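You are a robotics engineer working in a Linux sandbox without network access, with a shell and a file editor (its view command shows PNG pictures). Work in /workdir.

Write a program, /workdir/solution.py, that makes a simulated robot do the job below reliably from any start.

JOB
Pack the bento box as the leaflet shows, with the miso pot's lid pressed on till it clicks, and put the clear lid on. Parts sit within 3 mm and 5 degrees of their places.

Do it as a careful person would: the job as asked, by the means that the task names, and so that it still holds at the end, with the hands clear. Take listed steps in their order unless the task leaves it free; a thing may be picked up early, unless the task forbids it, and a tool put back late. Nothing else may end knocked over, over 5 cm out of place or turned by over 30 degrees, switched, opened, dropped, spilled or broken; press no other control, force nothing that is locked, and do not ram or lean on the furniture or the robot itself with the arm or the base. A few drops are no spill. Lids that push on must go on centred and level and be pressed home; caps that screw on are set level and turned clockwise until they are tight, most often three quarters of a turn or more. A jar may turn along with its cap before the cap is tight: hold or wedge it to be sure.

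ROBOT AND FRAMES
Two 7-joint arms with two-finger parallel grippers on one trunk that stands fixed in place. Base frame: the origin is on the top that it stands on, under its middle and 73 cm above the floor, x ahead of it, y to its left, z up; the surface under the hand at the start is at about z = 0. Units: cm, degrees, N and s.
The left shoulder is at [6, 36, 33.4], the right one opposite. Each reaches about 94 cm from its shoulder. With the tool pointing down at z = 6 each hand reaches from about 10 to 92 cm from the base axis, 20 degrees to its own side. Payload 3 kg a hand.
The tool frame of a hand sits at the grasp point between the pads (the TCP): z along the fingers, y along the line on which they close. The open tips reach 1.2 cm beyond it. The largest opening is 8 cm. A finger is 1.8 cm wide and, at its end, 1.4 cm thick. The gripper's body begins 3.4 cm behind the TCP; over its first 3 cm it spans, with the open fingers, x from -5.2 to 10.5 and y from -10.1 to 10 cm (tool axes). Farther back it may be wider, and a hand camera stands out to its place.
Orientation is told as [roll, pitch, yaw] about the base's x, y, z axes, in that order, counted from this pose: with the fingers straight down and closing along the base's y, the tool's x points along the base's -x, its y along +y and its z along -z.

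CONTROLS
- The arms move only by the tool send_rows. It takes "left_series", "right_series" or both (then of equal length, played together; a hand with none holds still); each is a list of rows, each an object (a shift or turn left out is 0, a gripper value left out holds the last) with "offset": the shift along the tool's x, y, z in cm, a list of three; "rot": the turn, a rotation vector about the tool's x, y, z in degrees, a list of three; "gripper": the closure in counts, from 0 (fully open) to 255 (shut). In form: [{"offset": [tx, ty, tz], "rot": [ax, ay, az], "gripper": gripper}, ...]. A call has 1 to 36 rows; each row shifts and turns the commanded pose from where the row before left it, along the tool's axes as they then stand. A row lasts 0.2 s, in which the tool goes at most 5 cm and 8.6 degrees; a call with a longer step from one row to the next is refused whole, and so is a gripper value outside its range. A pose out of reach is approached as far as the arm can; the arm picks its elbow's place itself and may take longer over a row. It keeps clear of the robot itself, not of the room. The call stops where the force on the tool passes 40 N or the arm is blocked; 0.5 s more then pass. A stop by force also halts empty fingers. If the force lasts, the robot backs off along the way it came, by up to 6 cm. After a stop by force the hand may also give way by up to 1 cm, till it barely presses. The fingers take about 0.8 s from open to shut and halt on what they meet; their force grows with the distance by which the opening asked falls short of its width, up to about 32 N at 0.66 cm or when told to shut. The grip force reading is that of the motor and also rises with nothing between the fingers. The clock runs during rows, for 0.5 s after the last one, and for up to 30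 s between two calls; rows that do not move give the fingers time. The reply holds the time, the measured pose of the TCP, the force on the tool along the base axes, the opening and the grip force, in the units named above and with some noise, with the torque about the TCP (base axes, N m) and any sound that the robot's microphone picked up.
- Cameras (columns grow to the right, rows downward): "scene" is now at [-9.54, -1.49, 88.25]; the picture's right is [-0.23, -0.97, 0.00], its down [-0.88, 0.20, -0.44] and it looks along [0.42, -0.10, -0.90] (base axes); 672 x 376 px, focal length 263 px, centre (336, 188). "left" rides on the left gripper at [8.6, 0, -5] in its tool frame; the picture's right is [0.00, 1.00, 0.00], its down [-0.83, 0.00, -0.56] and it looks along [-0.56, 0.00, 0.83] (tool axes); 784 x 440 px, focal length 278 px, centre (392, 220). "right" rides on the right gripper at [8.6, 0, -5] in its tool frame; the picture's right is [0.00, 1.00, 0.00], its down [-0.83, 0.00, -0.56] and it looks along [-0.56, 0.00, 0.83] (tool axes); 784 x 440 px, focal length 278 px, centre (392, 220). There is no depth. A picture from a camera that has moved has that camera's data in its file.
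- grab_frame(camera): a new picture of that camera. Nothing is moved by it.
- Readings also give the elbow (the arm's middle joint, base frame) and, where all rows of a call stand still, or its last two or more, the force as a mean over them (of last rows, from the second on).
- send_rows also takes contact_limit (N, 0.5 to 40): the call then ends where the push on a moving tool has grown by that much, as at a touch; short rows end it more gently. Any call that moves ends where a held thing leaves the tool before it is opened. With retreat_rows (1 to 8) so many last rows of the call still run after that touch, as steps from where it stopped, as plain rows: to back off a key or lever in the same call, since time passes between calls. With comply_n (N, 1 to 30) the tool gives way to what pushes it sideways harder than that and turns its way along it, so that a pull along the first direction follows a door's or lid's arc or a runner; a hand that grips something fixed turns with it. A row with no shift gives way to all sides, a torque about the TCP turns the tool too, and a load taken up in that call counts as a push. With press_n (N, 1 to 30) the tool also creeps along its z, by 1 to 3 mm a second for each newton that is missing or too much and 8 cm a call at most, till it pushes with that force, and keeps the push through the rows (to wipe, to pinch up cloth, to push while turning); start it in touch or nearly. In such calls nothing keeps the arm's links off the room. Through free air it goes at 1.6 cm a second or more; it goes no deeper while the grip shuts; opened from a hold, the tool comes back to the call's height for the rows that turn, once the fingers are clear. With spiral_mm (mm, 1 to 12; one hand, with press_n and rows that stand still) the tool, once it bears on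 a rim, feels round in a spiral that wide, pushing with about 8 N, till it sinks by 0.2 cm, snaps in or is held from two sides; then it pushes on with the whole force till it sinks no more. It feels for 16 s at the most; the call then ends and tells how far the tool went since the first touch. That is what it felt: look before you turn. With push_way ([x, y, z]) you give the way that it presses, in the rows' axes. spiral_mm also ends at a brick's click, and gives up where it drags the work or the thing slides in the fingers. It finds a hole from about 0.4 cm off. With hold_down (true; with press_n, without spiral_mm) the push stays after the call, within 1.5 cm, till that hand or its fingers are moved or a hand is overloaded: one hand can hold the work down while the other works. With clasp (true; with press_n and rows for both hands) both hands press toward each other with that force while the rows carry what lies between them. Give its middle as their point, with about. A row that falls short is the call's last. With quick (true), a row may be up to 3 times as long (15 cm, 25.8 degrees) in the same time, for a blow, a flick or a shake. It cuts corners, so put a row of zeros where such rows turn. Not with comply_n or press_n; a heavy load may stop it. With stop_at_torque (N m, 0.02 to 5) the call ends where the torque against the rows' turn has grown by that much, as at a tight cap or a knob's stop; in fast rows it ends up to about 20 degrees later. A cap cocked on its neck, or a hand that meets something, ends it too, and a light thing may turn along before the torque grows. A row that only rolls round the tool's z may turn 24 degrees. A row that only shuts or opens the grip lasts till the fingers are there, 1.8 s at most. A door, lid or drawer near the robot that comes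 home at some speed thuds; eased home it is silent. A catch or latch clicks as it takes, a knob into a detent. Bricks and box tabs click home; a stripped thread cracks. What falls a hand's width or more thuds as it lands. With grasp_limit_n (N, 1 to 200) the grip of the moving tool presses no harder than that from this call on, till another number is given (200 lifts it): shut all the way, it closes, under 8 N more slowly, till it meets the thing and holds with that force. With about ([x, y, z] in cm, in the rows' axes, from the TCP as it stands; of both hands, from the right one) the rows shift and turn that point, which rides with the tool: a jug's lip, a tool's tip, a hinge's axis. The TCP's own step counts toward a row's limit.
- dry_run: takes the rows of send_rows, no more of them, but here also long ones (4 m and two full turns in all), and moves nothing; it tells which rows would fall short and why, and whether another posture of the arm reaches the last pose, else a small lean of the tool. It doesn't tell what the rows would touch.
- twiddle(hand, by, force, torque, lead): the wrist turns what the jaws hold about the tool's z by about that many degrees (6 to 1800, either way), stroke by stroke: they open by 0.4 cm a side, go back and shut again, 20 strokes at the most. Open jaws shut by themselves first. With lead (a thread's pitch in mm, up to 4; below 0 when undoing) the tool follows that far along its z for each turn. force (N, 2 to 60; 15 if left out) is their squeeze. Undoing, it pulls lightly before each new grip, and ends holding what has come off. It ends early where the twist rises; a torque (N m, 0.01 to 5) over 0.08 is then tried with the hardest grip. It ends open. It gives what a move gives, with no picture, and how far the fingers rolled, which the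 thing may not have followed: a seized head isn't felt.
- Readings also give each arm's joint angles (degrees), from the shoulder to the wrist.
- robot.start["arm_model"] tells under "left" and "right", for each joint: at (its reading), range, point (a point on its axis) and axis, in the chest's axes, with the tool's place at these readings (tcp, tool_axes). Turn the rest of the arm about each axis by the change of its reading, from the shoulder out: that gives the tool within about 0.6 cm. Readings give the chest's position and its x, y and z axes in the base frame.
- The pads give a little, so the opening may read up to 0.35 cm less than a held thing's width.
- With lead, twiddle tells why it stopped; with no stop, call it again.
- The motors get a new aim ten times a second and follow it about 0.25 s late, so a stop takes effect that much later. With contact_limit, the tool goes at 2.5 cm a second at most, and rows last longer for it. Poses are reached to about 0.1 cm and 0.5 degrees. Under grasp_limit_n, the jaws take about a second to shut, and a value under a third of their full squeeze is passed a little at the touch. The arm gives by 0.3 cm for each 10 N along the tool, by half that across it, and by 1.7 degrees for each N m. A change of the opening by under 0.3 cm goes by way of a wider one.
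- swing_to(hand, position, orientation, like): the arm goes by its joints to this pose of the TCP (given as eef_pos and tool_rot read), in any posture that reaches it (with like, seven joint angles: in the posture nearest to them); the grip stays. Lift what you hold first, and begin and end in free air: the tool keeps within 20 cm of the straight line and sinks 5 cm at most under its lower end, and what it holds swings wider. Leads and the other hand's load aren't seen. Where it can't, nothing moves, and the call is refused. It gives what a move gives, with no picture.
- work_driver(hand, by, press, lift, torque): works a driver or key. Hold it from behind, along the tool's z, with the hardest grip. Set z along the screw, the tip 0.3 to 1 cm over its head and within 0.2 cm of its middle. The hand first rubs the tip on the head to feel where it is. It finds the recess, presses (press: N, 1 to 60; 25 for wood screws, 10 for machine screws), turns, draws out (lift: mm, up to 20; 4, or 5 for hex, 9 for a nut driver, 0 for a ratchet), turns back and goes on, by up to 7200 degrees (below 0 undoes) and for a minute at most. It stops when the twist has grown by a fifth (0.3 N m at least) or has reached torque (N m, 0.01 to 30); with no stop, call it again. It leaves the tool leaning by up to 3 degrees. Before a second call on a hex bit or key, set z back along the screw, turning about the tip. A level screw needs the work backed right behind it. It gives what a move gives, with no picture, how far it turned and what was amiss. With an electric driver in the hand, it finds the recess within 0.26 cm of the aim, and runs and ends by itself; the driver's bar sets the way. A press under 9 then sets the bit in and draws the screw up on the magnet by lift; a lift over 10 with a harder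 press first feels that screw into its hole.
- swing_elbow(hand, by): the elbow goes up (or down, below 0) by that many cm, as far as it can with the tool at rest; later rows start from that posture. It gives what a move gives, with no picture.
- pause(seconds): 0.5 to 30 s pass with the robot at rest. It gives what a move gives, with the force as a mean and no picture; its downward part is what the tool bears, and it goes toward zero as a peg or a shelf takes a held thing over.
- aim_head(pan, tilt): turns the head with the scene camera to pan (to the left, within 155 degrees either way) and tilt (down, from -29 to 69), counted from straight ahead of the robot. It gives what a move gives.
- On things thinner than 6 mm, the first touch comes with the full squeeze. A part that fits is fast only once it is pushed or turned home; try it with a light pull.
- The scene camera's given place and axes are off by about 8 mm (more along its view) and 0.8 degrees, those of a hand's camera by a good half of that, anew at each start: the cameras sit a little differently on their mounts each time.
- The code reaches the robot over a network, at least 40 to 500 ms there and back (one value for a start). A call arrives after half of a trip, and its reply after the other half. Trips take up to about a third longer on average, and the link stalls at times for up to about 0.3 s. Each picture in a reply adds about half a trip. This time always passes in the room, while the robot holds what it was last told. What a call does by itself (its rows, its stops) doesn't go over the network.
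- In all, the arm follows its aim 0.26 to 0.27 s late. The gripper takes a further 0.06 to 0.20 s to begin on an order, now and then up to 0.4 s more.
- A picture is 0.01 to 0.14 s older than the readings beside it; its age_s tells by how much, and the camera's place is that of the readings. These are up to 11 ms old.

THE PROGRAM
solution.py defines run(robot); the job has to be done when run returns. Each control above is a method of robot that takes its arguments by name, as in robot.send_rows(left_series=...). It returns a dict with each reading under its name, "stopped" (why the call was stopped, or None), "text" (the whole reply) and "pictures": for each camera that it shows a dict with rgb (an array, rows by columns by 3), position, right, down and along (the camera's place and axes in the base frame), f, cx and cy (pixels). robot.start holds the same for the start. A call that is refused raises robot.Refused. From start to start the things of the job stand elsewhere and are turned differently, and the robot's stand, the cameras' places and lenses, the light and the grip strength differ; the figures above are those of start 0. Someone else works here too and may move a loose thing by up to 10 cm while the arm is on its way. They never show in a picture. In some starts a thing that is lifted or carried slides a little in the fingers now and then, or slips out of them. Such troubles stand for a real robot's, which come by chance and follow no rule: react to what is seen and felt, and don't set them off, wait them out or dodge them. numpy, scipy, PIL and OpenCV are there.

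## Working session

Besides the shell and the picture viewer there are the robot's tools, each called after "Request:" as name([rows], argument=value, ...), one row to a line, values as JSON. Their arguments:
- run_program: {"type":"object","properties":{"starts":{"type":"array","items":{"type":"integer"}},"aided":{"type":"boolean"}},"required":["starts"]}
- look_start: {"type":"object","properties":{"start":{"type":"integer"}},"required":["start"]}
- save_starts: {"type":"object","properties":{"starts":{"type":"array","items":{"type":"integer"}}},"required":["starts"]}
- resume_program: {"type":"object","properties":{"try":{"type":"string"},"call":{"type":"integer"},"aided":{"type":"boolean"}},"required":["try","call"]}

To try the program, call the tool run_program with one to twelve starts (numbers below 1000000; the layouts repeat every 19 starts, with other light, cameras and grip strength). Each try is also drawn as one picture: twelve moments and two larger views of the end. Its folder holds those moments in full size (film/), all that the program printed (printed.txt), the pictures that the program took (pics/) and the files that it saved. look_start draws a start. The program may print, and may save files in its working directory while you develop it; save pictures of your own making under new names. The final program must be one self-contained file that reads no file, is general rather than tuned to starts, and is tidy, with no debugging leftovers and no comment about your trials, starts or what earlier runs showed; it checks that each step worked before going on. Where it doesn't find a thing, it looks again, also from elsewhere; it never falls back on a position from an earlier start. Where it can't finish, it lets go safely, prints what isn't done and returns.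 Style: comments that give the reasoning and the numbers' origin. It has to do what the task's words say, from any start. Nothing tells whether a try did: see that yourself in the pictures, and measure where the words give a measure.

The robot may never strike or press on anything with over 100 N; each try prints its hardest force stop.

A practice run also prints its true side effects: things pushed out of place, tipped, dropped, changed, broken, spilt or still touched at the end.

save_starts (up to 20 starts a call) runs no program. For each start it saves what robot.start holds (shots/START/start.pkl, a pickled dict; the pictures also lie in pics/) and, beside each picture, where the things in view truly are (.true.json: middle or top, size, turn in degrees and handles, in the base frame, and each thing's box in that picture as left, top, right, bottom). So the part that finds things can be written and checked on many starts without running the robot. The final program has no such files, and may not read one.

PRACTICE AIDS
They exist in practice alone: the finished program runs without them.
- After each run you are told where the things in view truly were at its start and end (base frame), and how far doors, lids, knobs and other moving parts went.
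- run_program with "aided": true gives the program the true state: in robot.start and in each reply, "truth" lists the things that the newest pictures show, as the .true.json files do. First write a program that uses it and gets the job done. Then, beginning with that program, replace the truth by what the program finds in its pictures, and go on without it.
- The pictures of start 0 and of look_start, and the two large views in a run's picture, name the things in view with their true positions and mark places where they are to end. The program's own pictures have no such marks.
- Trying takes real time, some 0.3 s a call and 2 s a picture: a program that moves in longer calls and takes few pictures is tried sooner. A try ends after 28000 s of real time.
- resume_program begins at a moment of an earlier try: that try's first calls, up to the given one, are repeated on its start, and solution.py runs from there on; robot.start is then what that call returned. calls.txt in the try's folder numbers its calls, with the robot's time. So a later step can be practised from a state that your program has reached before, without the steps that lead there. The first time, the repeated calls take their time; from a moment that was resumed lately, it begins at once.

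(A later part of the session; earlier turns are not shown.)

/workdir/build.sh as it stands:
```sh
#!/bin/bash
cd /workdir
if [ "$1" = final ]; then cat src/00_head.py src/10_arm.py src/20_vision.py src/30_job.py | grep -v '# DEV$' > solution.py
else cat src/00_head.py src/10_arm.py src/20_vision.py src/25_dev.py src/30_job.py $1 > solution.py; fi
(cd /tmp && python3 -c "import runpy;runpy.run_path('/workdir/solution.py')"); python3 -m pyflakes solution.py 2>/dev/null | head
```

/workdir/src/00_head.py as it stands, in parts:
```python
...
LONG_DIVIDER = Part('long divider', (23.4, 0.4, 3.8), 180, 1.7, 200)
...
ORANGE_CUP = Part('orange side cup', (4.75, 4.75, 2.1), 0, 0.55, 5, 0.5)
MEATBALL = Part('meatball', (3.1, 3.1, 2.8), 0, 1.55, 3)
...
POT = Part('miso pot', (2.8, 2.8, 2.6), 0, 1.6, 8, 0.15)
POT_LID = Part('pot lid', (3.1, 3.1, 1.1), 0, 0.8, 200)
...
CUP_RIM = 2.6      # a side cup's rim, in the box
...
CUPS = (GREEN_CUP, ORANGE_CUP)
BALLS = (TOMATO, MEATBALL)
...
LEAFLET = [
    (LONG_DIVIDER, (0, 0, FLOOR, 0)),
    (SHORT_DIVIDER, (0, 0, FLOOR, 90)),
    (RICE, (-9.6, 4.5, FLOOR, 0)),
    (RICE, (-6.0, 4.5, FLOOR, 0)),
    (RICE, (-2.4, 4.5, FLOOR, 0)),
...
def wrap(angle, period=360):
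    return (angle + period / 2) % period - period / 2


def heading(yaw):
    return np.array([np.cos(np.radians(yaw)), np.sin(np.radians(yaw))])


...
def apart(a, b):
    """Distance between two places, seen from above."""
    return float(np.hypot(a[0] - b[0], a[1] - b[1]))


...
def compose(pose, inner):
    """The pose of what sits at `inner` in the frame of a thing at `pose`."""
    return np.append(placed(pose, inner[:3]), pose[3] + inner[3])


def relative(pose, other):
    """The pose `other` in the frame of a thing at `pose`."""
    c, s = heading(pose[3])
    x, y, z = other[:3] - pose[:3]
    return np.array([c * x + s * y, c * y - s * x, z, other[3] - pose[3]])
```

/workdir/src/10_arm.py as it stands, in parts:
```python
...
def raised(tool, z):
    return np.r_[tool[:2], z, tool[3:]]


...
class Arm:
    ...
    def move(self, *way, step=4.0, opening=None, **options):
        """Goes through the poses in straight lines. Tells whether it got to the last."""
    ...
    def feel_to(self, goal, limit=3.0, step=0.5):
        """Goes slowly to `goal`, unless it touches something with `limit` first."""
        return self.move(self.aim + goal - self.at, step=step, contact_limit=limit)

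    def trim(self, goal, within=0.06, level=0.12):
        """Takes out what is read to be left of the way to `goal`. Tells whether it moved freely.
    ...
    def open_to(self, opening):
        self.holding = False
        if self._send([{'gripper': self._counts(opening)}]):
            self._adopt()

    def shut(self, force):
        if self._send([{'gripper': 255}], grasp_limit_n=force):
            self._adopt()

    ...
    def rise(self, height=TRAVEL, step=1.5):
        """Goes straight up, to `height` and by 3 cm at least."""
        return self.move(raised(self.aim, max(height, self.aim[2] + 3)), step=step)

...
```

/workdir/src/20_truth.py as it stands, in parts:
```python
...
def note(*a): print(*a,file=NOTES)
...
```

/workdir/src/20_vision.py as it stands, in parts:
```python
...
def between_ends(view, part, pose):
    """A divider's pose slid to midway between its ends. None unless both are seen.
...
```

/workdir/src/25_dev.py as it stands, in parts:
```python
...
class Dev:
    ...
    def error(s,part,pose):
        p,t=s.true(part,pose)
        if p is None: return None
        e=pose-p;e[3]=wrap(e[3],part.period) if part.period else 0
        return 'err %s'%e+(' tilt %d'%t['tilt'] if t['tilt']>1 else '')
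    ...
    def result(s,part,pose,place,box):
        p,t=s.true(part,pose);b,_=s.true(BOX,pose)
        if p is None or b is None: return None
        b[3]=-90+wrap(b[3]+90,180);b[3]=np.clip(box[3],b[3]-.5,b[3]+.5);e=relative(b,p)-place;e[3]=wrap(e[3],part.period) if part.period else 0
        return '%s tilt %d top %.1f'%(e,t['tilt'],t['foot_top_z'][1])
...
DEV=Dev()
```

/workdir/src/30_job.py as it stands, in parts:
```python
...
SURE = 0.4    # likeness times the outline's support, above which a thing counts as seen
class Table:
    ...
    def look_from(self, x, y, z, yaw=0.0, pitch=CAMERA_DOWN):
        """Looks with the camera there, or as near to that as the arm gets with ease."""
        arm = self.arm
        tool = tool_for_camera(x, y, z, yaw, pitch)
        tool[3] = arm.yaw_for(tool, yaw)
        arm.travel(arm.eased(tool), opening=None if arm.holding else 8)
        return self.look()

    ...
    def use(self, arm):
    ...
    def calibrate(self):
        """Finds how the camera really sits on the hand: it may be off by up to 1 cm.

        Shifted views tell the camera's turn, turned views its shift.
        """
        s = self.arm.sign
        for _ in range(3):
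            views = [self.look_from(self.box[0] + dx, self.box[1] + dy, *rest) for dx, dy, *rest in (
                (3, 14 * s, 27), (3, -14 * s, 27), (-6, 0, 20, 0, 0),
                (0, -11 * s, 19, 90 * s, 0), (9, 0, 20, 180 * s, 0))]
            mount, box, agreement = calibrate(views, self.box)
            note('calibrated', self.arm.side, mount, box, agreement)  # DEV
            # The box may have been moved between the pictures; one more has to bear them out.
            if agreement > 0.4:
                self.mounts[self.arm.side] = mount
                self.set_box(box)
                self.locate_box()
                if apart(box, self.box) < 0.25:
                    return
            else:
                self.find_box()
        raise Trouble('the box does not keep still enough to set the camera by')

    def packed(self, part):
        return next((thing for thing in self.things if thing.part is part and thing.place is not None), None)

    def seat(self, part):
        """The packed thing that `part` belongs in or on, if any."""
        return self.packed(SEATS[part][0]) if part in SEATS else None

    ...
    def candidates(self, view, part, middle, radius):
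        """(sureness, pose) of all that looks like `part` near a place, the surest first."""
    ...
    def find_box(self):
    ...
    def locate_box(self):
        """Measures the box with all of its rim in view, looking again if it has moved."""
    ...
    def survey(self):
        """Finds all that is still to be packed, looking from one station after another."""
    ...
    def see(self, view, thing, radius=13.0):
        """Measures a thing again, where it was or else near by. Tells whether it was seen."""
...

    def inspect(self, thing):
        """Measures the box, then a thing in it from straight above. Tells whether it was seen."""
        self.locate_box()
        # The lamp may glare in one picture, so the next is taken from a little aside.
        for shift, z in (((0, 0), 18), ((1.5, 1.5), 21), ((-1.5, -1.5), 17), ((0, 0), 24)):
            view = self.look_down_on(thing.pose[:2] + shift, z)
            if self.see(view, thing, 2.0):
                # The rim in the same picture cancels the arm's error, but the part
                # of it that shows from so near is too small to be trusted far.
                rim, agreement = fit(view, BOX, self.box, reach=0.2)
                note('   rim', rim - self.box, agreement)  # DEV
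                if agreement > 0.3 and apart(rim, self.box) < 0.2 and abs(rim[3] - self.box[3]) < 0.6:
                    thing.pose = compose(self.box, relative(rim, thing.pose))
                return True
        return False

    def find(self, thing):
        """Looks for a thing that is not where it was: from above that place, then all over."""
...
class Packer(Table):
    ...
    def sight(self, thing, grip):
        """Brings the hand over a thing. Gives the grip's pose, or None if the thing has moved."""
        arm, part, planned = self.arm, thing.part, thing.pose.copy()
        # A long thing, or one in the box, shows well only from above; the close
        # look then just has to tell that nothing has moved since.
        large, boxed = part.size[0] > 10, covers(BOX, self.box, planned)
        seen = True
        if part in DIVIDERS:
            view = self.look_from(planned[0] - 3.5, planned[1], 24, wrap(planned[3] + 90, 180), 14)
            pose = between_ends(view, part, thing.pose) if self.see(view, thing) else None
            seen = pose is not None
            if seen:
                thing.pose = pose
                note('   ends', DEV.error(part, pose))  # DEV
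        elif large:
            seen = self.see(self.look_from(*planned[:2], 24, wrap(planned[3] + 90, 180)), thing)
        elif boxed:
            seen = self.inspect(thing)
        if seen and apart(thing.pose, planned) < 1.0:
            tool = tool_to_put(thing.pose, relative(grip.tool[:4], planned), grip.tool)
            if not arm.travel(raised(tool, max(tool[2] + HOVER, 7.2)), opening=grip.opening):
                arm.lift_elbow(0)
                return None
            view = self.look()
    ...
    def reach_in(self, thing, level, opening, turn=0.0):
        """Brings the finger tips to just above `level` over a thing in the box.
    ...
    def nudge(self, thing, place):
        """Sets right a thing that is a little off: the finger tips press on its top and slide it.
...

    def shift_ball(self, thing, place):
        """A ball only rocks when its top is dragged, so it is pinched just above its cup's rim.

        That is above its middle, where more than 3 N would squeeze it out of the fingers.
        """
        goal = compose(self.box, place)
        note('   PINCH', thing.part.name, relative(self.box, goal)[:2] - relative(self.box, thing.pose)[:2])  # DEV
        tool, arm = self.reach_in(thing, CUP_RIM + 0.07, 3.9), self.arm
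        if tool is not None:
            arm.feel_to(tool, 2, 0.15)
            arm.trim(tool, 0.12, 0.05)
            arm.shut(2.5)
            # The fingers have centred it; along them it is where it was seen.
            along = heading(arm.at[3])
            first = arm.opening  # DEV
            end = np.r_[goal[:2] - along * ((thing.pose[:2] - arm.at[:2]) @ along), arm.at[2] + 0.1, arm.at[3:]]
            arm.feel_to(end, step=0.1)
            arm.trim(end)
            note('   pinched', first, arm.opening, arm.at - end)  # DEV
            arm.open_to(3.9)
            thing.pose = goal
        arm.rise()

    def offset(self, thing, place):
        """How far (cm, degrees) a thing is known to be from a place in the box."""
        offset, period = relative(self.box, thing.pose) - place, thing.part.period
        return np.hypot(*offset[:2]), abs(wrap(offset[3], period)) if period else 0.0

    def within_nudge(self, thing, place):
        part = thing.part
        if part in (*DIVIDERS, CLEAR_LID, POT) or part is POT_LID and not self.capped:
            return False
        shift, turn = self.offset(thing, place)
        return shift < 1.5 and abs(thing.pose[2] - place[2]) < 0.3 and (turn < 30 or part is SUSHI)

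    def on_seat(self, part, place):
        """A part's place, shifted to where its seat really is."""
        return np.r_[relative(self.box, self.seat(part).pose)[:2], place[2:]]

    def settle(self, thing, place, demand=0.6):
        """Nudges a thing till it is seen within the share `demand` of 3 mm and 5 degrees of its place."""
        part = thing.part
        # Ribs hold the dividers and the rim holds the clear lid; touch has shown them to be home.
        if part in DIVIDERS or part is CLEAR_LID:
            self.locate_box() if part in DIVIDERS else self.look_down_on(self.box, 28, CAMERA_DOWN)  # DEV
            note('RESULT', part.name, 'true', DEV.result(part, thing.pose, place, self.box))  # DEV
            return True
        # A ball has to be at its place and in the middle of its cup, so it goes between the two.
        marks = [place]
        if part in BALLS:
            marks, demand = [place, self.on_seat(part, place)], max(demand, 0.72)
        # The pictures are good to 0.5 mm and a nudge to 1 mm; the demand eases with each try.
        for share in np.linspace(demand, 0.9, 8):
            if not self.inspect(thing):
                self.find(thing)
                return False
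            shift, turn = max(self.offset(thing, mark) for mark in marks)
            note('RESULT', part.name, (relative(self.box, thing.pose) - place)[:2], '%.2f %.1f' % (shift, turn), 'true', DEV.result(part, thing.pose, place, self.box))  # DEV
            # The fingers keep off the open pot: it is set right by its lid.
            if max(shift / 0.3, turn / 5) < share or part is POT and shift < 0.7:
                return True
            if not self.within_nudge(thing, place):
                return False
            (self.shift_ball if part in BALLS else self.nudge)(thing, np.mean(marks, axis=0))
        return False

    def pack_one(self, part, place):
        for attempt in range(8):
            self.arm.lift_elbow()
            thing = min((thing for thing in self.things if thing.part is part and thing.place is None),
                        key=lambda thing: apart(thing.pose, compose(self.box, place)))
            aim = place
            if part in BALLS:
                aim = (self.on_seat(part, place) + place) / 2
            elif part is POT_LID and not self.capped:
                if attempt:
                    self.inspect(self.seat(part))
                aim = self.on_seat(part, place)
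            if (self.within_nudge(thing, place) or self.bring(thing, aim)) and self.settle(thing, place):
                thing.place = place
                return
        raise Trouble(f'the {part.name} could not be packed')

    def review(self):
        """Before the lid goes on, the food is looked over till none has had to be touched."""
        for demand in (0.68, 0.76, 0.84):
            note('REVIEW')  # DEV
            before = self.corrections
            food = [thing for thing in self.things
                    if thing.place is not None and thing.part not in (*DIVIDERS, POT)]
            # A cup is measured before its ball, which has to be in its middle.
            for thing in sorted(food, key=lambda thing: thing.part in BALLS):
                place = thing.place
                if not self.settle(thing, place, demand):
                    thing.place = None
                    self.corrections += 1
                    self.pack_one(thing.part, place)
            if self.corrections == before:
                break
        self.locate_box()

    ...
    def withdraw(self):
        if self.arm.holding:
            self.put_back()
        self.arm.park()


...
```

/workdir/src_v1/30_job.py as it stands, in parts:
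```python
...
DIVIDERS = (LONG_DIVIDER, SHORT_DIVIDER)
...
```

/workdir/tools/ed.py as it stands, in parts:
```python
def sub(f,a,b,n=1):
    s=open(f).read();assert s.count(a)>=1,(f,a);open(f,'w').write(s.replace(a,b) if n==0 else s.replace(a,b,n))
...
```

```bash
cd /workdir; for s in 21 25; do echo == $s; grep -E "RESULT (meatball|orange)|PINCH|pinched|NUDGE|REVIEW|BRING (meatball|orange)" runs/033_start$s/notes.txt | cut -c1-150; done; for s in 19 20 22 23 31; do echo == $s;  grep -E "RESULT (meatball|orange)|PINCH|pinched|NUDGE|REVIEW" runs/033_start$s/notes.txt | cut -c1-150; done
```

```text
== 21
BRING orange side cup [ 50.01  -2.54   0.   -90.  ] right [50.01 -2.54  2.75  0.    0.    0.  ] 6.15 put [ 36.5  -13.28   3.25  92.26   0.     0.  ] T
RESULT orange side cup [ 0.03 -0.05] 0.06 0.0 true [-0.01 -0.05  0.    0.  ] tilt 0 top 2.6
   NUDGE green side cup [-0.03  0.19] 0.0
BRING meatball [ 23.16  28.36   0.8  -90.  ] right [ 23.16  28.36   3.56 120.     0.     0.  ] 4.50 put [ 36.9  -13.28   3.66  92.88   0.     0.  ] Tr
RESULT meatball [-0.  -0.5] 0.50 0.0 true [ 0.01 -0.64 -0.8   0.  ] tilt 26 top 4.4
   PINCH meatball [0.02 0.47]
   pinched 2.71 2.37 [ 0.03  0.05  0.14  0.1  -0.1  -0.1 ]
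RESULT meatball [-0.06 -0.06] 0.09 0.0 true [-0.07 -0.23 -0.8   0.  ] tilt 26 top 4.4
REVIEW
RESULT orange side cup [0.1  0.29] 0.31 0.0 true [0.03 0.3  0.   0.  ] tilt 0 top 2.6
   NUDGE orange side cup [-0.1  -0.29] 0.0
RESULT orange side cup [-0.06  0.01] 0.06 0.0 true [-0.08  0.01  0.    0.  ] tilt 0 top 2.6
RESULT meatball [-0.24 -0.26] 0.36 0.0 true [-0.19 -0.3  -0.8   0.  ] tilt 26 top 4.4
   PINCH meatball [0.22 0.26]
   pinched 2.65 2.65 [-0.   -0.03 -0.08  0.    0.    0.  ]
RESULT meatball [ 0.03 -0.06] 0.10 0.0 true [ 0.12 -0.12 -0.8   0.  ] tilt 26 top 4.4
REVIEW
RESULT orange side cup [0.19 0.28] 0.33 0.0 true [0.14 0.28 0.   0.  ] tilt 0 top 2.6
   NUDGE orange side cup [-0.19 -0.28] 0.0
RESULT orange side cup [-0.04  0.03] 0.05 0.0 true [-0.08  0.    0.    0.  ] tilt 0 top 2.6
RESULT meatball [-0.19 -0.28] 0.35 0.0 true [-0.09 -0.31 -0.8   0.  ] tilt 26 top 4.4
   PINCH meatball [0.17 0.3 ]
   pinched 2.70 2.36 [ 0.03 -0.04  0.06  0.    0.2   0.  ]
RESULT meatball [-0.08  0.03] 0.09 0.0 true [ 0.02 -0.01 -0.8   0.  ] tilt 26 top 4.4
REVIEW
RESULT orange side cup [0.13 0.31] 0.34 0.0 true [0.14 0.28 0.   0.  ] tilt 0 top 2.6
   NUDGE orange side cup [-0.13 -0.31] 0.0
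RESULT orange side cup [0.02 0.04] 0.05 0.0 true [ 0.02 -0.01  0.    0.  ] tilt 0 top 2.6
RESULT meatball [-0.22 -0.17] 0.32 0.0 true [-0.09 -0.3  -0.8   0.  ] tilt 26 top 4.4
   PINCH meatball [0.22 0.19]
   pinched 2.63 2.21 [-0.04 -0.08  0.18 -0.1  -0.2  -0.1 ]
RESULT meatball [-0.09 -0.14] 0.21 0.0 true [-0.09 -0.19 -0.8   0.  ] tilt 26 top 4.4
== 25
BRING orange side cup [ 46.8   -2.83   0.   -90.  ] right [46.8  -2.83  2.75  0.    0.    0.  ] 5.55 put [ 35.46 -10.35   3.25  93.87   0.     0.  ] T
RESULT orange side cup [ 0.02 -0.1 ] 0.11 0.0 true [ 0.03 -0.1   0.    0.  ] tilt 0 top 2.6
BRING meatball [ 30.45  32.4    0.8  -90.  ] right [30.45 32.4   3.56 90.    0.    0.  ] 4.50 put [ 35.78 -10.26   3.66  94.41   0.     0.  ] True 7.5
RESULT meatball [-0.17 -0.19] 0.25 0.0 true [-0.05 -0.26 -0.4   0.  ] tilt 10 top 4.1
   PINCH meatball [0.18 0.14]
   pinched 2.74 2.72 [-0.03  0.04 -0.02 -0.1   0.    0.  ]
RESULT meatball [0.01 0.3 ] 0.41 0.0 true [0.1  0.34 0.   0.  ] tilt 0 top 3.7
   PINCH meatball [-0.   -0.35]
   pinched 2.77 2.77 [ 0.03 -0.01 -0.07  0.    0.    0.1 ]
RESULT meatball [-0.05 -0.31] 0.31 0.0 true [ 0.04 -0.36 -0.4   0.  ] tilt 10 top 4.1
   PINCH meatball [0.06 0.26]
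   pinched 2.79 2.78 [-0.02 -0.04 -0.01  0.    0.    0.  ]
RESULT meatball [ 0.06 -0.02] 0.10 0.0 true [ 0.16  0.06 -0.4   0.  ] tilt 10 top 4.1
REVIEW
RESULT orange side cup [ 0.27 -0.28] 0.39 0.0 true [ 0.23 -0.22  0.    0.  ] tilt 0 top 2.6
   NUDGE orange side cup [-0.27  0.28] 0.0
RESULT orange side cup [-0.08 -0.05] 0.10 0.0 true [-0.15 -0.01  0.    0.  ] tilt 0 top 2.6
RESULT meatball [-0.29  0.27] 0.40 0.0 true [-0.24  0.31 -0.4   0.  ] tilt 10 top 4.1
   PINCH meatball [ 0.25 -0.3 ]
   pinched 2.71 2.71 [ 0.01 -0.   -0.06  0.    0.    0.  ]
RESULT meatball [-0.14 -0.04] 0.14 0.0 true [-0.05 -0.01 -0.4   0.  ] tilt 10 top 4.1
REVIEW
RESULT orange side cup [ 0.1  -0.34] 0.35 0.0 true [ 0.02 -0.31  0.    0.  ] tilt 0 top 2.6
   NUDGE orange side cup [-0.1   0.34] 0.0
RESULT orange side cup [-0.05  0.01] 0.05 0.0 true [-0.04  0.07  0.    0.  ] tilt 0 top 2.6
RESULT meatball [-0.29  0.3 ] 0.41 0.0 true [-0.23  0.3  -0.4   0.  ] tilt 10 top 4.1
   PINCH meatball [ 0.26 -0.29]
   pinched 2.71 2.69 [-0.01  0.02 -0.01  0.    0.    0.  ]
RESULT meatball [-0.17  0.05] 0.18 0.0 true [-0.15  0.1  -0.4   0.  ] tilt 10 top 4.1
REVIEW
RESULT orange side cup [ 0.05 -0.23] 0.24 0.0 true [ 0.03 -0.21  0.    0.  ] tilt 0 top 2.6
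RESULT meatball [-0.17  0.04] 0.35 0.0 true [-0.15  0.1  -0.4   0.  ] tilt 10 top 4.1
   PINCH meatball [ 0.2  -0.16]
   pinched 2.70 2.70 [-0.04  0.04 -0.08  0.    0.    0.  ]
RESULT meatball [-0.05 -0.11] 0.15 0.0 true [ 0.03 -0.1  -0.4   0.  ] tilt 10 top 4.1
== 19
RESULT orange side cup [-0.06 -0.  ] 0.06 0.0 true [-0.06 -0.06  0.    0.  ] tilt 0 top 2.6
RESULT meatball [-0.24 -0.  ] 0.24 0.0 true [-0.16 -0.06  0.    0.  ] tilt 0 top 3.7
   PINCH meatball [0.21 0.  ]
   pinched 2.79 2.79 [-0.01 -0.03 -0.09 -0.1   0.    0.  ]
RESULT meatball [0.07 0.04] 0.14 0.0 true [0.14 0.04 0.   0.  ] tilt 0 top 3.7
   NUDGE sushi roll [0.21 0.03] -1.7
REVIEW
   NUDGE green side cup [ 0.28 -0.01] 0.0
   NUDGE green side cup [-0.06  0.23] 0.0
RESULT orange side cup [-0.   -0.02] 0.02 0.0 true [-0.05 -0.08  0.    0.  ] tilt 0 top 2.6
RESULT meatball [0.17 0.01] 0.18 0.0 true [0.15 0.02 0.   0.  ] tilt 0 top 3.7
REVIEW
RESULT orange side cup [-0.01 -0.03] 0.03 0.0 true [-0.05 -0.09  0.    0.  ] tilt 0 top 2.6
RESULT meatball [0.16 0.  ] 0.18 0.0 true [ 0.16 -0.    0.    0.  ] tilt 0 top 3.7
== 20
RESULT orange side cup [-0.19 -0.05] 0.19 0.0 true [-0.15 -0.12  0.    0.  ] tilt 0 top 2.6
   NUDGE orange side cup [0.19 0.05] 0.0
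RESULT orange side cup [0.   0.01] 0.01 0.0 true [ 0.05 -0.02  0.    0.  ] tilt 0 top 2.6
RESULT meatball [-0.07  0.07] 0.10 0.0 true [ 0.05 -0.03  0.    0.  ] tilt 0 top 3.7
   NUDGE sushi roll [-0.17  0.06] -1.3
REVIEW
RESULT orange side cup [0.06 0.06] 0.08 0.0 true [-0.04  0.07  0.    0.  ] tilt 0 top 2.6
   NUDGE sushi roll [ 0.02 -0.03] 3.5
   NUDGE sushi roll [0.02 0.04] -3.6
   NUDGE rice roll [ 0.2  -0.06] 0.4
RESULT meatball [-0.04  0.1 ] 0.11 0.0 true [-0.05  0.09  0.    0.  ] tilt 0 top 3.7
REVIEW
RESULT orange side cup [0.07 0.05] 0.09 0.0 true [-0.05  0.1   0.    0.  ] tilt 0 top 2.6
RESULT meatball [-0.03  0.11] 0.12 0.0 true [-0.05  0.09  0.    0.  ] tilt 0 top 3.7
== 22
RESULT orange side cup [-0.02 -0.05] 0.06 0.0 true [-0.07  0.01  0.    0.  ] tilt 0 top 2.6
RESULT meatball [0.03 0.05] 0.11 0.0 true [0.07 0.06 0.   0.  ] tilt 0 top 3.7
REVIEW
RESULT orange side cup [ 0.  -0.1] 0.10 0.0 true [-0.04 -0.15  0.    0.  ] tilt 0 top 2.6
RESULT meatball [0.03 0.07] 0.18 0.0 true [0.08 0.04 0.   0.  ] tilt 0 top 3.7
== 23
RESULT orange side cup [-0.03 -0.16] 0.17 0.0 true [-0.03 -0.22  0.    0.  ] tilt 0 top 2.6
RESULT meatball [-0.11 -0.06] 0.14 0.0 true [-0.01 -0.07  0.    0.  ] tilt 0 top 3.7
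REVIEW
RESULT orange side cup [ 0.01 -0.17] 0.17 0.0 true [-0.01 -0.07  0.    0.  ] tilt 0 top 2.6
   PINCH cherry tomato [-0.01  0.18]
   pinched 2.50 2.52 [-0.06 -0.02 -0.01  0.    0.    0.  ]
RESULT meatball [-0.03 -0.06] 0.12 0.0 true [-0.01 -0.17  0.    0.  ] tilt 0 top 3.7
REVIEW
RESULT orange side cup [-0.02 -0.08] 0.08 0.0 true [-0.01 -0.17  0.    0.  ] tilt 0 top 2.6
RESULT meatball [-0.03 -0.07] 0.08 0.0 true [-0.01 -0.17  0.    0.  ] tilt 0 top 3.7
== 31
RESULT orange side cup [-0.1  -0.01] 0.10 0.0 true [-0.05  0.03  0.    0.  ] tilt 0 top 2.6
RESULT meatball [-0.1  -0.02] 0.10 0.0 true [ 0.06 -0.11  0.    0.  ] tilt 0 top 3.7
   NUDGE sushi roll [0.4  0.07] 8.6
REVIEW
RESULT orange side cup [-0.04 -0.01] 0.05 0.0 true [-0.16  0.05  0.    0.  ] tilt 0 top 2.6
RESULT meatball [-0.04 -0.  ] 0.04 0.0 true [-0.06  0.05  0.    0.  ] tilt 0 top 3.7
```

```bash
cd /workdir; cp -r src /tmp/src_before_034; cat tools/ed.py; cat > /tmp/e.py <<'E'
exec(open('/workdir/tools/ed.py').read())
# dividers
sub(J,'''    def inspect(self, thing):
        """Measures the box, then a thing in it from straight above. Tells whether it was seen."""
''','''    def see_divider(self, thing):
        """Measures the loose dividers near this one. Tells whether it was seen.

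        With an end hidden, one passes for the other; so each has to show both its ends.
        """
        around = thing.pose
        for back, z in ((3.5, 24), (7.0, 27), (0.5, 22)):
            view = self.look_from(around[0] - back, around[1], z, wrap(around[3] + 90, 180), 14)
            for divider in self.things:
                if divider.part in DIVIDERS and divider.place is None:
                    poses = (between_ends(view, divider.part, pose)
                             for sureness, pose in self.candidates(view, divider.part, around, 13) if sureness > SURE)
                    pose = next((pose for pose in poses if pose is not None), None)
                    note('   ends', divider.part.name, None if pose is None else DEV.error(divider.part, pose))  # DEV
                    if pose is not None:
                        divider.pose = np.append(pose[:3], divider.pose[3] + wrap(pose[3] - divider.pose[3], 180))
            if thing.pose is not around:
                return True
        return False

    def inspect(self, thing):
        """Measures the box, then a thing in it (a ball with its cup) from above. Tells whether it was seen."""
''')
sub(J,'''            if self.see(view, thing, 2.0):
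''','''            if all(self.see(view, each, 2.0) for each in group):
''')
sub(J,'''        self.locate_box()
        # The lamp may glare in one picture''','''        self.locate_box()
        group = [thing, self.seat(thing.part)] if thing.part in BALLS and self.seat(thing.part) else [thing]
        # The lamp may glare in one picture''')
sub(J,'''                    thing.pose = compose(self.box, relative(rim, thing.pose))
''','''                    for each in group:
                        each.pose = compose(self.box, relative(rim, each.pose))
''')
between(J,'''            view = self.look_from(planned[0] - 3.5''','''        elif large:
''','''            seen = self.see_divider(thing)
''')
between(J,'''    def shift_ball(self''','''    def offset(self''','''    def shift_ball(self, thing, goal, turn):
        """A ball only rocks when its top is dragged, so it is pinched just above its cup's rim.

        That is above its middle, where more than 3 N would squeeze it out of the fingers.
        """
        note('   PINCH', thing.part.name, relative(self.box, goal)[:2] - relative(self.box, thing.pose)[:2], turn)  # DEV
        tool, arm = self.reach_in(thing, CUP_RIM + 0.07, 3.9, turn), self.arm
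        if tool is not None:
            arm.feel_to(tool, 2, 0.15)
            arm.trim(tool, 0.12, 0.05)
            arm.shut(2.5)
            # The fingers have centred it; along them it is where it was seen.
            along = heading(arm.at[3])
            first = arm.opening  # DEV
            end = np.r_[goal[:2] - along * ((thing.pose[:2] - arm.at[:2]) @ along), arm.at[2:]]
            # It is lifted, or it would take its cup along.
            aim, height = arm.aim + end - arm.at, arm.aim[2] + 0.35
            arm.move(raised(arm.aim, height), raised(aim, height), raised(aim, height), aim, step=0.15, contact_limit=2)
            arm.trim(end, 0.1)
            note('   pinched', first, arm.opening, arm.at - end)  # DEV
            arm.open_to(3.9)
            thing.pose = np.append(goal[:2], thing.pose[2:])
        arm.rise()

''')
between(J,'''        # A ball has to be at its place and in the middle''','''    def pack_one(self''','''        # The pictures are good to 0.5 mm and a nudge to 1 mm; the demand eases with each try.
        for attempt, share in enumerate(np.linspace(max(demand, 0.72 * (part in BALLS)), 0.9, 8)):
            if not self.inspect(thing):
                self.find(thing)
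                return False
            shift, turn = self.offset(thing, place)
            note('RESULT', part.name, (relative(self.box, thing.pose) - place)[:2], '%.2f %.1f' % (shift, turn), 'true', DEV.result(part, thing.pose, place, self.box))  # DEV
            if not (self.within_nudge(thing, place) or part is POT):
                return False
            if part in BALLS:
                if self.settle_ball(thing, place, 0.3 * share, attempt):
                    return True
            elif part is POT:
                # The fingers keep off the open pot: it is set right by its lid.
                return shift < 0.7
            elif max(shift / 0.3, turn / 5) < share:
                return True
            else:
                self.nudge(thing, place)
        return False

    def settle_ball(self, ball, place, limit, attempt):
        """Tells whether a ball and its cup are within `limit` of their place and of each other.

        If not, the ball is set into the cup's middle, or the cup is nudged with the ball in it.
        """
        cup = self.seat(ball.part)
        between = relative(self.box, ball.pose) - relative(self.box, cup.pose)
        note('RESULT', cup.part.name, (relative(self.box, cup.pose) - place)[:2], 'd', between[:2], 'true', DEV.result(cup.part, cup.pose, cup.place, self.box))  # DEV
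        # The meatball may keep rolling onto another of its lumps; the two then share what is left.
        if apart(ball.pose, cup.pose) > (limit if attempt < 4 else 1.6 * limit):
            self.shift_ball(ball, cup.pose, (0, 25, -25)[attempt % 3])
        elif max(self.offset(each, place)[0] for each in (ball, cup)) > limit:
            self.nudge(cup, cup.place - between * [0.5, 0.5, 0, 0])
            ball.pose = compose(self.box, place + between * [0.5, 0.5, 0, 0])
        else:
            return True
        return False

''')
sub(J,'''        for demand in (0.68, 0.76, 0.84):''','''        for demand in (0.68, 0.76, 0.84, 0.9):''')
between(J,'''            food = [thing for thing in self.things''','''                place = thing.place
''','''            # The cups are looked at with their balls, the pot by its lid.
            for thing in [thing for thing in self.things
                          if thing.place is not None and thing.part not in (*DIVIDERS, *CUPS, POT)]:
''')
E
python3 /tmp/e.py; cat > /tmp/exp.py <<'E'


def run(robot):
    robot = DEV.wrap(robot)
    P = Packer(robot)
    P.use(P.arms['right']); P.find_box(); P.calibrate(); P.survey()
    for part, place in LEAFLET:
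        if part in (LONG_DIVIDER, ORANGE_CUP, MEATBALL):
            P.pack_one(part, np.array(place, float))
    ball = P.packed(MEATBALL); place = ball.place; rng = np.random.default_rng(int(P.box[0] * 100))
    for k in range(6):
        note('DISTURB', k)
        P.shift_ball(ball, P.seat(MEATBALL).pose + np.r_[0.5 * heading(rng.uniform(0, 360)), 0, 0], 0)
        note('SETTLED', P.settle(ball, place))
    P.withdraw()
E
./build.sh /tmp/exp.py; sed -n '/def settle(/,/def pack(/p' src/30_job.py
```

```text
def sub(f,a,b,n=1):
    s=open(f).read();assert s.count(a)>=1,(f,a);open(f,'w').write(s.replace(a,b) if n==0 else s.replace(a,b,n))
def between(f,a,b,new):
    s=open(f).read();i=s.index(a);j=s.index(b,i) if b else len(s);open(f,'w').write(s[:i]+new+s[j:])
H,A,V,J,D=['/workdir/src/%s.py'%n for n in ('00_head','10_arm','20_vision','30_job','25_dev')]
    def settle(self, thing, place, demand=0.6):
        """Nudges a thing till it is seen within the share `demand` of 3 mm and 5 degrees of its place."""
        part = thing.part
        # Ribs hold the dividers and the rim holds the clear lid; touch has shown them to be home.
        if part in DIVIDERS or part is CLEAR_LID:
            self.locate_box() if part in DIVIDERS else self.look_down_on(self.box, 28, CAMERA_DOWN)  # DEV
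            note('RESULT', part.name, 'true', DEV.result(part, thing.pose, place, self.box))  # DEV
            return True
        # The pictures are good to 0.5 mm and a nudge to 1 mm; the demand eases with each try.
        for attempt, share in enumerate(np.linspace(max(demand, 0.72 * (part in BALLS)), 0.9, 8)):
            if not self.inspect(thing):
                self.find(thing)
                return False
            shift, turn = self.offset(thing, place)
            note('RESULT', part.name, (relative(self.box, thing.pose) - place)[:2], '%.2f %.1f' % (shift, turn), 'true', DEV.result(part, thing.pose, place, self.box))  # DEV
            if not (self.within_nudge(thing, place) or part is POT):
                return False
            if part in BALLS:
                if self.settle_ball(thing, place, 0.3 * share, attempt):
                    return True
            elif part is POT:
                # The fingers keep off the open pot: it is set right by its lid.
                return shift < 0.7
            elif max(shift / 0.3, turn / 5) < share:
                return True
            else:
                self.nudge(thing, place)
        return False

    def settle_ball(self, ball, place, limit, attempt):
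        """Tells whether a ball and its cup are within `limit` of their place and of each other.

        If not, the ball is set into the cup's middle, or the cup is nudged with the ball in it.
        """
        cup = self.seat(ball.part)
        between = relative(self.box, ball.pose) - relative(self.box, cup.pose)
        note('RESULT', cup.part.name, (relative(self.box, cup.pose) - place)[:2], 'd', between[:2], 'true', DEV.result(cup.part, cup.pose, cup.place, self.box))  # DEV
        # The meatball may keep rolling onto another of its lumps; the two then share what is left.
        if apart(ball.pose, cup.pose) > (limit if attempt < 4 else 1.6 * limit):
            self.shift_ball(ball, cup.pose, (0, 25, -25)[attempt % 3])
        elif max(self.offset(each, place)[0] for each in (ball, cup)) > limit:
            self.nudge(cup, cup.place - between * [0.5, 0.5, 0, 0])
            ball.pose = compose(self.box, place + between * [0.5, 0.5, 0, 0])
        else:
            return True
        return False

    def pack_one(self, part, place):
        for attempt in range(8):
            self.arm.lift_elbow()
            thing = min((thing for thing in self.things if thing.part is part and thing.place is None),
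                        key=lambda thing: apart(thing.pose, compose(self.box, place)))
            aim = place
            if part in BALLS:
                aim = (self.on_seat(part, place) + place) / 2
            elif part is POT_LID and not self.capped:
                if attempt:
                    self.inspect(self.seat(part))
                aim = self.on_seat(part, place)
            if (self.within_nudge(thing, place) or self.bring(thing, aim)) and self.settle(thing, place):
                thing.place = place
                return
        raise Trouble(f'the {part.name} could not be packed')

    def review(self):
        """Before the lid goes on, the food is looked over till none has had to be touched."""
        for demand in (0.68, 0.76, 0.84, 0.9):
            note('REVIEW')  # DEV
            before = self.corrections
            # The cups are looked at with their balls, the pot by its lid.
            for thing in [thing for thing in self.things
                          if thing.place is not None and thing.part not in (*DIVIDERS, *CUPS, POT)]:
                place = thing.place
                if not self.settle(thing, place, demand):
                    thing.place = None
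                    self.corrections += 1
                    self.pack_one(thing.part, place)
            if self.corrections == before:
                break
        self.locate_box()

    def pack(self):
```

```bash
cd /workdir; cat > /tmp/e.py <<'E'
exec(open('/workdir/tools/ed.py').read())
sub(J,'''        group = [thing, self.seat(thing.part)] if thing.part in BALLS and self.seat(thing.part) else [thing]
''','')
sub(J,'''            if all(self.see(view, each, 2.0) for each in group):
''','''            if self.see(view, thing, 2.0):
                cup = self.seat(thing.part) if thing.part in BALLS else None
                group = [thing, cup] if cup and self.see(view, cup, 2.0) else [thing]
''')
sub(J,'''            aim = place
            if part in BALLS:
                aim = (self.on_seat(part, place) + place) / 2
            elif part is POT_LID and not self.capped:
                if attempt:
                    self.inspect(self.seat(part))
                aim = self.on_seat(part, place)
''','''            aim = place
            if part in BALLS or part is POT_LID and not self.capped:
                # It goes to where its seat really is, which a try that failed may have moved.
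                if attempt:
                    self.inspect(self.seat(part))
                aim = np.r_[relative(self.box, self.seat(part).pose)[:2], place[2:]]
''')
between(J,'''    def on_seat(self''','''    def settle(self''','')
E
python3 /tmp/e.py; ./build.sh /tmp/exp.py
```

```text
(no output)
```

Request:
run_program(starts=[24,21,25,27], aided=true)

```text
start 24: the program ran to its end; ended at 653 s after 417 calls; force stops 0; side effects: none; picture: runs/034_start24/film.png
truly, at the start (base frame, cm): bento box middle [26.1, -3.8, 2.4], turned -98.0 degrees; long divider middle [51.3, -34.8, 2.9], turned -81.0 degrees; short divider middle [47.7, -35.4, 2.9], turned -81.0 degrees; rice roll middle [33.4, 32.9, 2.3], turned -83.0 degrees; rice roll middle [34.1, 26.5, 2.3], turned -83.0 degrees; rice roll middle [34.9, 20.0, 2.3], turned -83.0 degrees; omelette slice middle [26.0, 25.5, 2.0], turned -83.0 degrees; omelette slice middle [26.8, 19.0, 2.0], turned -83.0 degrees; sushi roll middle [18.7, 24.6, 2.1], turned -83.0 degrees; sushi roll middle [19.5, 18.1, 2.1], turned -83.0 degrees; cherry tomato middle [17.9, 31.3, 2.1], turned -83.0 degrees; meatball middle [25.2, 32.1, 2.2], turned -83.0 degrees; green side cup middle [43.9, 8.4, 1.0], turned -115.0 degrees; orange side cup middle [41.9, -1.2, 1.0], turned -98.0 degrees; miso pot middle [43.3, -7.1, 1.3], turned -82.0 degrees; bento lid middle [26.5, -35.1, 1.7], turned -78.0 degrees
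truly, at the end (base frame, cm): bento box middle [26.1, -3.7, 2.4], turned -98.0 degrees; long divider middle [26.1, -3.6, 2.4], turned -98.0 degrees; short divider middle [47.5, -35.4, 2.9], turned -81.0 degrees; rice roll middle [33.4, 32.9, 2.3], turned -83.0 degrees; rice roll middle [34.1, 26.5, 2.3], turned -83.0 degrees; rice roll middle [34.9, 20.0, 2.3], turned -83.0 degrees; omelette slice middle [26.0, 25.5, 2.0], turned -83.0 degrees; omelette slice middle [26.8, 19.0, 2.0], turned -83.0 degrees; sushi roll middle [18.7, 24.6, 2.1], turned -83.0 degrees; sushi roll middle [19.5, 18.1, 2.1], turned -83.0 degrees; cherry tomato middle [17.9, 31.3, 2.1], turned -83.0 degrees; meatball middle [29.5, -13.0, 2.3], turned -85.0 degrees; green side cup middle [43.9, 8.4, 1.0], turned -115.0 degrees; orange side cup middle [29.4, -13.1, 1.5], turned -8.0 degrees; miso pot middle [43.3, -7.1, 1.3], turned -82.0 degrees; bento lid middle [26.5, -35.1, 1.7], turned -78.0 degrees

start 21: the program ran to its end; ended at 402 s after 290 calls; force stops 0; side effects: none; picture: runs/034_start21/film.png
truly, at the start (base frame, cm): bento box middle [31.4, -4.9, 2.4], turned -87.0 degrees; long divider middle [46.1, -37.3, 2.9], turned -102.0 degrees; short divider middle [42.6, -36.6, 2.9], turned -102.0 degrees; rice roll middle [31.3, 28.4, 2.3], turned -88.0 degrees; rice roll middle [31.5, 21.9, 2.3], turned -88.0 degrees; rice roll middle [31.7, 15.4, 2.3], turned -88.0 degrees; omelette slice middle [23.3, 21.7, 2.0], turned -88.0 degrees; omelette slice middle [23.5, 15.2, 2.0], turned -88.0 degrees; sushi roll middle [16.0, 21.4, 2.1], turned -88.0 degrees; sushi roll middle [16.2, 14.9, 2.1], turned -88.0 degrees; cherry tomato middle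 [15.8, 28.1, 2.1], turned -88.0 degrees; meatball middle [23.1, 28.4, 2.2], turned -88.0 degrees; green side cup middle [48.5, 7.6, 1.0], turned -66.0 degrees; orange side cup middle [49.9, -2.5, 1.0], turned -88.0 degrees; miso pot middle [45.9, -8.7, 1.3], turned -104.0 degrees; bento lid middle [27.7, -34.2, 1.7], turned -90.0 degrees
truly, at the end (base frame, cm): bento box middle [31.6, -4.7, 2.4], turned -87.0 degrees; long divider middle [31.6, -4.7, 2.4], turned -87.0 degrees; short divider middle [42.6, -36.6, 2.9], turned -102.0 degrees; rice roll middle [31.3, 28.4, 2.3], turned -88.0 degrees; rice roll middle [31.5, 21.9, 2.3], turned -88.0 degrees; rice roll middle [31.7, 15.4, 2.3], turned -88.0 degrees; omelette slice middle [23.3, 21.7, 2.0], turned -88.0 degrees; omelette slice middle [23.5, 15.2, 2.0], turned -88.0 degrees; sushi roll middle [16.0, 21.4, 2.1], turned -88.0 degrees; sushi roll middle [16.2, 14.9, 2.1], turned -88.0 degrees; cherry tomato middle [15.8, 28.1, 2.1], turned -88.0 degrees; meatball middle [36.4, -13.4, 2.2], turned -55.0 degrees; green side cup middle [48.5, 7.6, 1.0], turned -66.0 degrees; orange side cup middle [36.4, -13.2, 1.5], turned 32.0 degrees; miso pot middle [45.9, -8.7, 1.3], turned -104.0 degrees; bento lid middle [27.7, -34.2, 1.7], turned -90.0 degrees

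start 25: the program ran to its end; ended at 569 s after 362 calls; force stops 0; side effects: none; picture: runs/034_start25/film.png
truly, at the start (base frame, cm): bento box middle [30.4, -2.0, 2.4], turned -86.0 degrees; long divider middle [54.0, -33.3, 2.9], turned -121.0 degrees; short divider middle [50.9, -31.5, 2.9], turned -121.0 degrees; rice roll middle [38.4, 34.1, 2.3], turned -76.0 degrees; rice roll middle [40.0, 27.8, 2.3], turned -76.0 degrees; rice roll middle [41.6, 21.5, 2.3], turned -76.0 degrees; omelette slice middle [32.1, 25.8, 2.0], turned -76.0 degrees; omelette slice middle [33.7, 19.5, 2.0], turned -76.0 degrees; sushi roll middle [25.0, 24.0, 2.1], turned -76.0 degrees; sushi roll middle [26.6, 17.7, 2.1], turned -76.0 degrees; cherry tomato middle [23.3, 30.4, 2.1], turned -76.0 degrees; meatball middle [30.4, 32.3, 2.2], turned -76.0 degrees; green side cup middle [45.3, 8.2, 1.0], turned -96.0 degrees; orange side cup middle [46.7, -2.8, 1.0], turned -92.0 degrees; miso pot middle [46.9, -8.8, 1.3], turned -77.0 degrees; bento lid middle [27.1, -31.8, 1.7], turned -111.0 degrees
truly, at the end (base frame, cm): bento box middle [30.5, -1.9, 2.4], turned -86.0 degrees; long divider middle [30.5, -2.0, 2.4], turned -86.0 degrees; short divider middle [50.9, -31.5, 2.9], turned -121.0 degrees; rice roll middle [38.4, 34.1, 2.3], turned -76.0 degrees; rice roll middle [40.0, 27.8, 2.3], turned -76.0 degrees; rice roll middle [41.6, 21.5, 2.3], turned -76.0 degrees; omelette slice middle [32.1, 25.8, 2.0], turned -76.0 degrees; omelette slice middle [33.7, 19.5, 2.0], turned -76.0 degrees; sushi roll middle [25.0, 24.0, 2.1], turned -76.0 degrees; sushi roll middle [26.6, 17.7, 2.1], turned -76.0 degrees; cherry tomato middle [23.3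, 30.4, 2.1], turned -76.0 degrees; meatball middle [35.8, -10.4, 2.3], turned -57.0 degrees; green side cup middle [45.3, 8.2, 1.0], turned -96.0 degrees; orange side cup middle [35.7, -10.2, 1.5], turned 5.0 degrees; miso pot middle [46.9, -8.8, 1.3], turned -77.0 degrees; bento lid middle [27.1, -31.8, 1.7], turned -111.0 degrees

start 27: the program ran to its end; ended at 498 s after 321 calls; force stops 0; side effects: none; picture: runs/034_start27/film.png
truly, at the start (base frame, cm): bento box middle [27.6, -3.3, 2.4], turned -88.0 degrees; long divider middle [50.1, -37.2, 2.9], turned -87.0 degrees; short divider middle [46.5, -37.4, 2.9], turned -87.0 degrees; rice roll middle [38.2, 29.8, 2.3], turned -99.0 degrees; rice roll middle [37.2, 23.4, 2.3], turned -99.0 degrees; rice roll middle [36.2, 17.0, 2.3], turned -99.0 degrees; omelette slice middle [29.1, 24.7, 2.0], turned -99.0 degrees; omelette slice middle [28.1, 18.3, 2.0], turned -99.0 degrees; sushi roll middle [21.9, 25.8, 2.1], turned -99.0 degrees; sushi roll middle [20.8, 19.4, 2.1], turned -99.0 degrees; cherry tomato middle [22.9, 32.4, 2.1], turned -99.0 degrees; meatball middle [30.1, 31.3, 2.2], turned -99.0 degrees; green side cup middle [42.8, 7.2, 1.0], turned -77.0 degrees; orange side cup middle [42.9, -1.3, 1.0], turned -112.0 degrees; miso pot middle [48.7, -10.6, 1.3], turned -73.0 degrees; bento lid middle [30.0, -35.8, 1.7], turned -99.0 degrees
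truly, at the end (base frame, cm): bento box middle [27.5, -3.1, 2.4], turned -88.0 degrees; long divider middle [27.5, -3.2, 2.4], turned -88.0 degrees; short divider middle [46.5, -37.4, 2.9], turned -87.0 degrees; rice roll middle [38.2, 29.8, 2.3], turned -99.0 degrees; rice roll middle [37.2, 23.4, 2.3], turned -99.0 degrees; rice roll middle [36.2, 17.0, 2.3], turned -99.0 degrees; omelette slice middle [29.1, 24.7, 2.0], turned -99.0 degrees; omelette slice middle [28.1, 18.3, 2.0], turned -99.0 degrees; sushi roll middle [21.9, 25.8, 2.1], turned -99.0 degrees; sushi roll middle [20.8, 19.4, 2.1], turned -99.0 degrees; cherry tomato middle [22.9, 32.4, 2.1], turned -99.0 degrees; meatball middle [32.3, -11.8, 2.3], turned -60.0 degrees; green side cup middle [42.8, 7.2, 1.0], turned -77.0 degrees; orange side cup middle [32.2, -11.7, 1.5], turned -20.0 degrees; miso pot middle [48.7, -10.6, 1.3], turned -73.0 degrees; bento lid middle [30.0, -35.8, 1.7], turned -99.0 degrees
```

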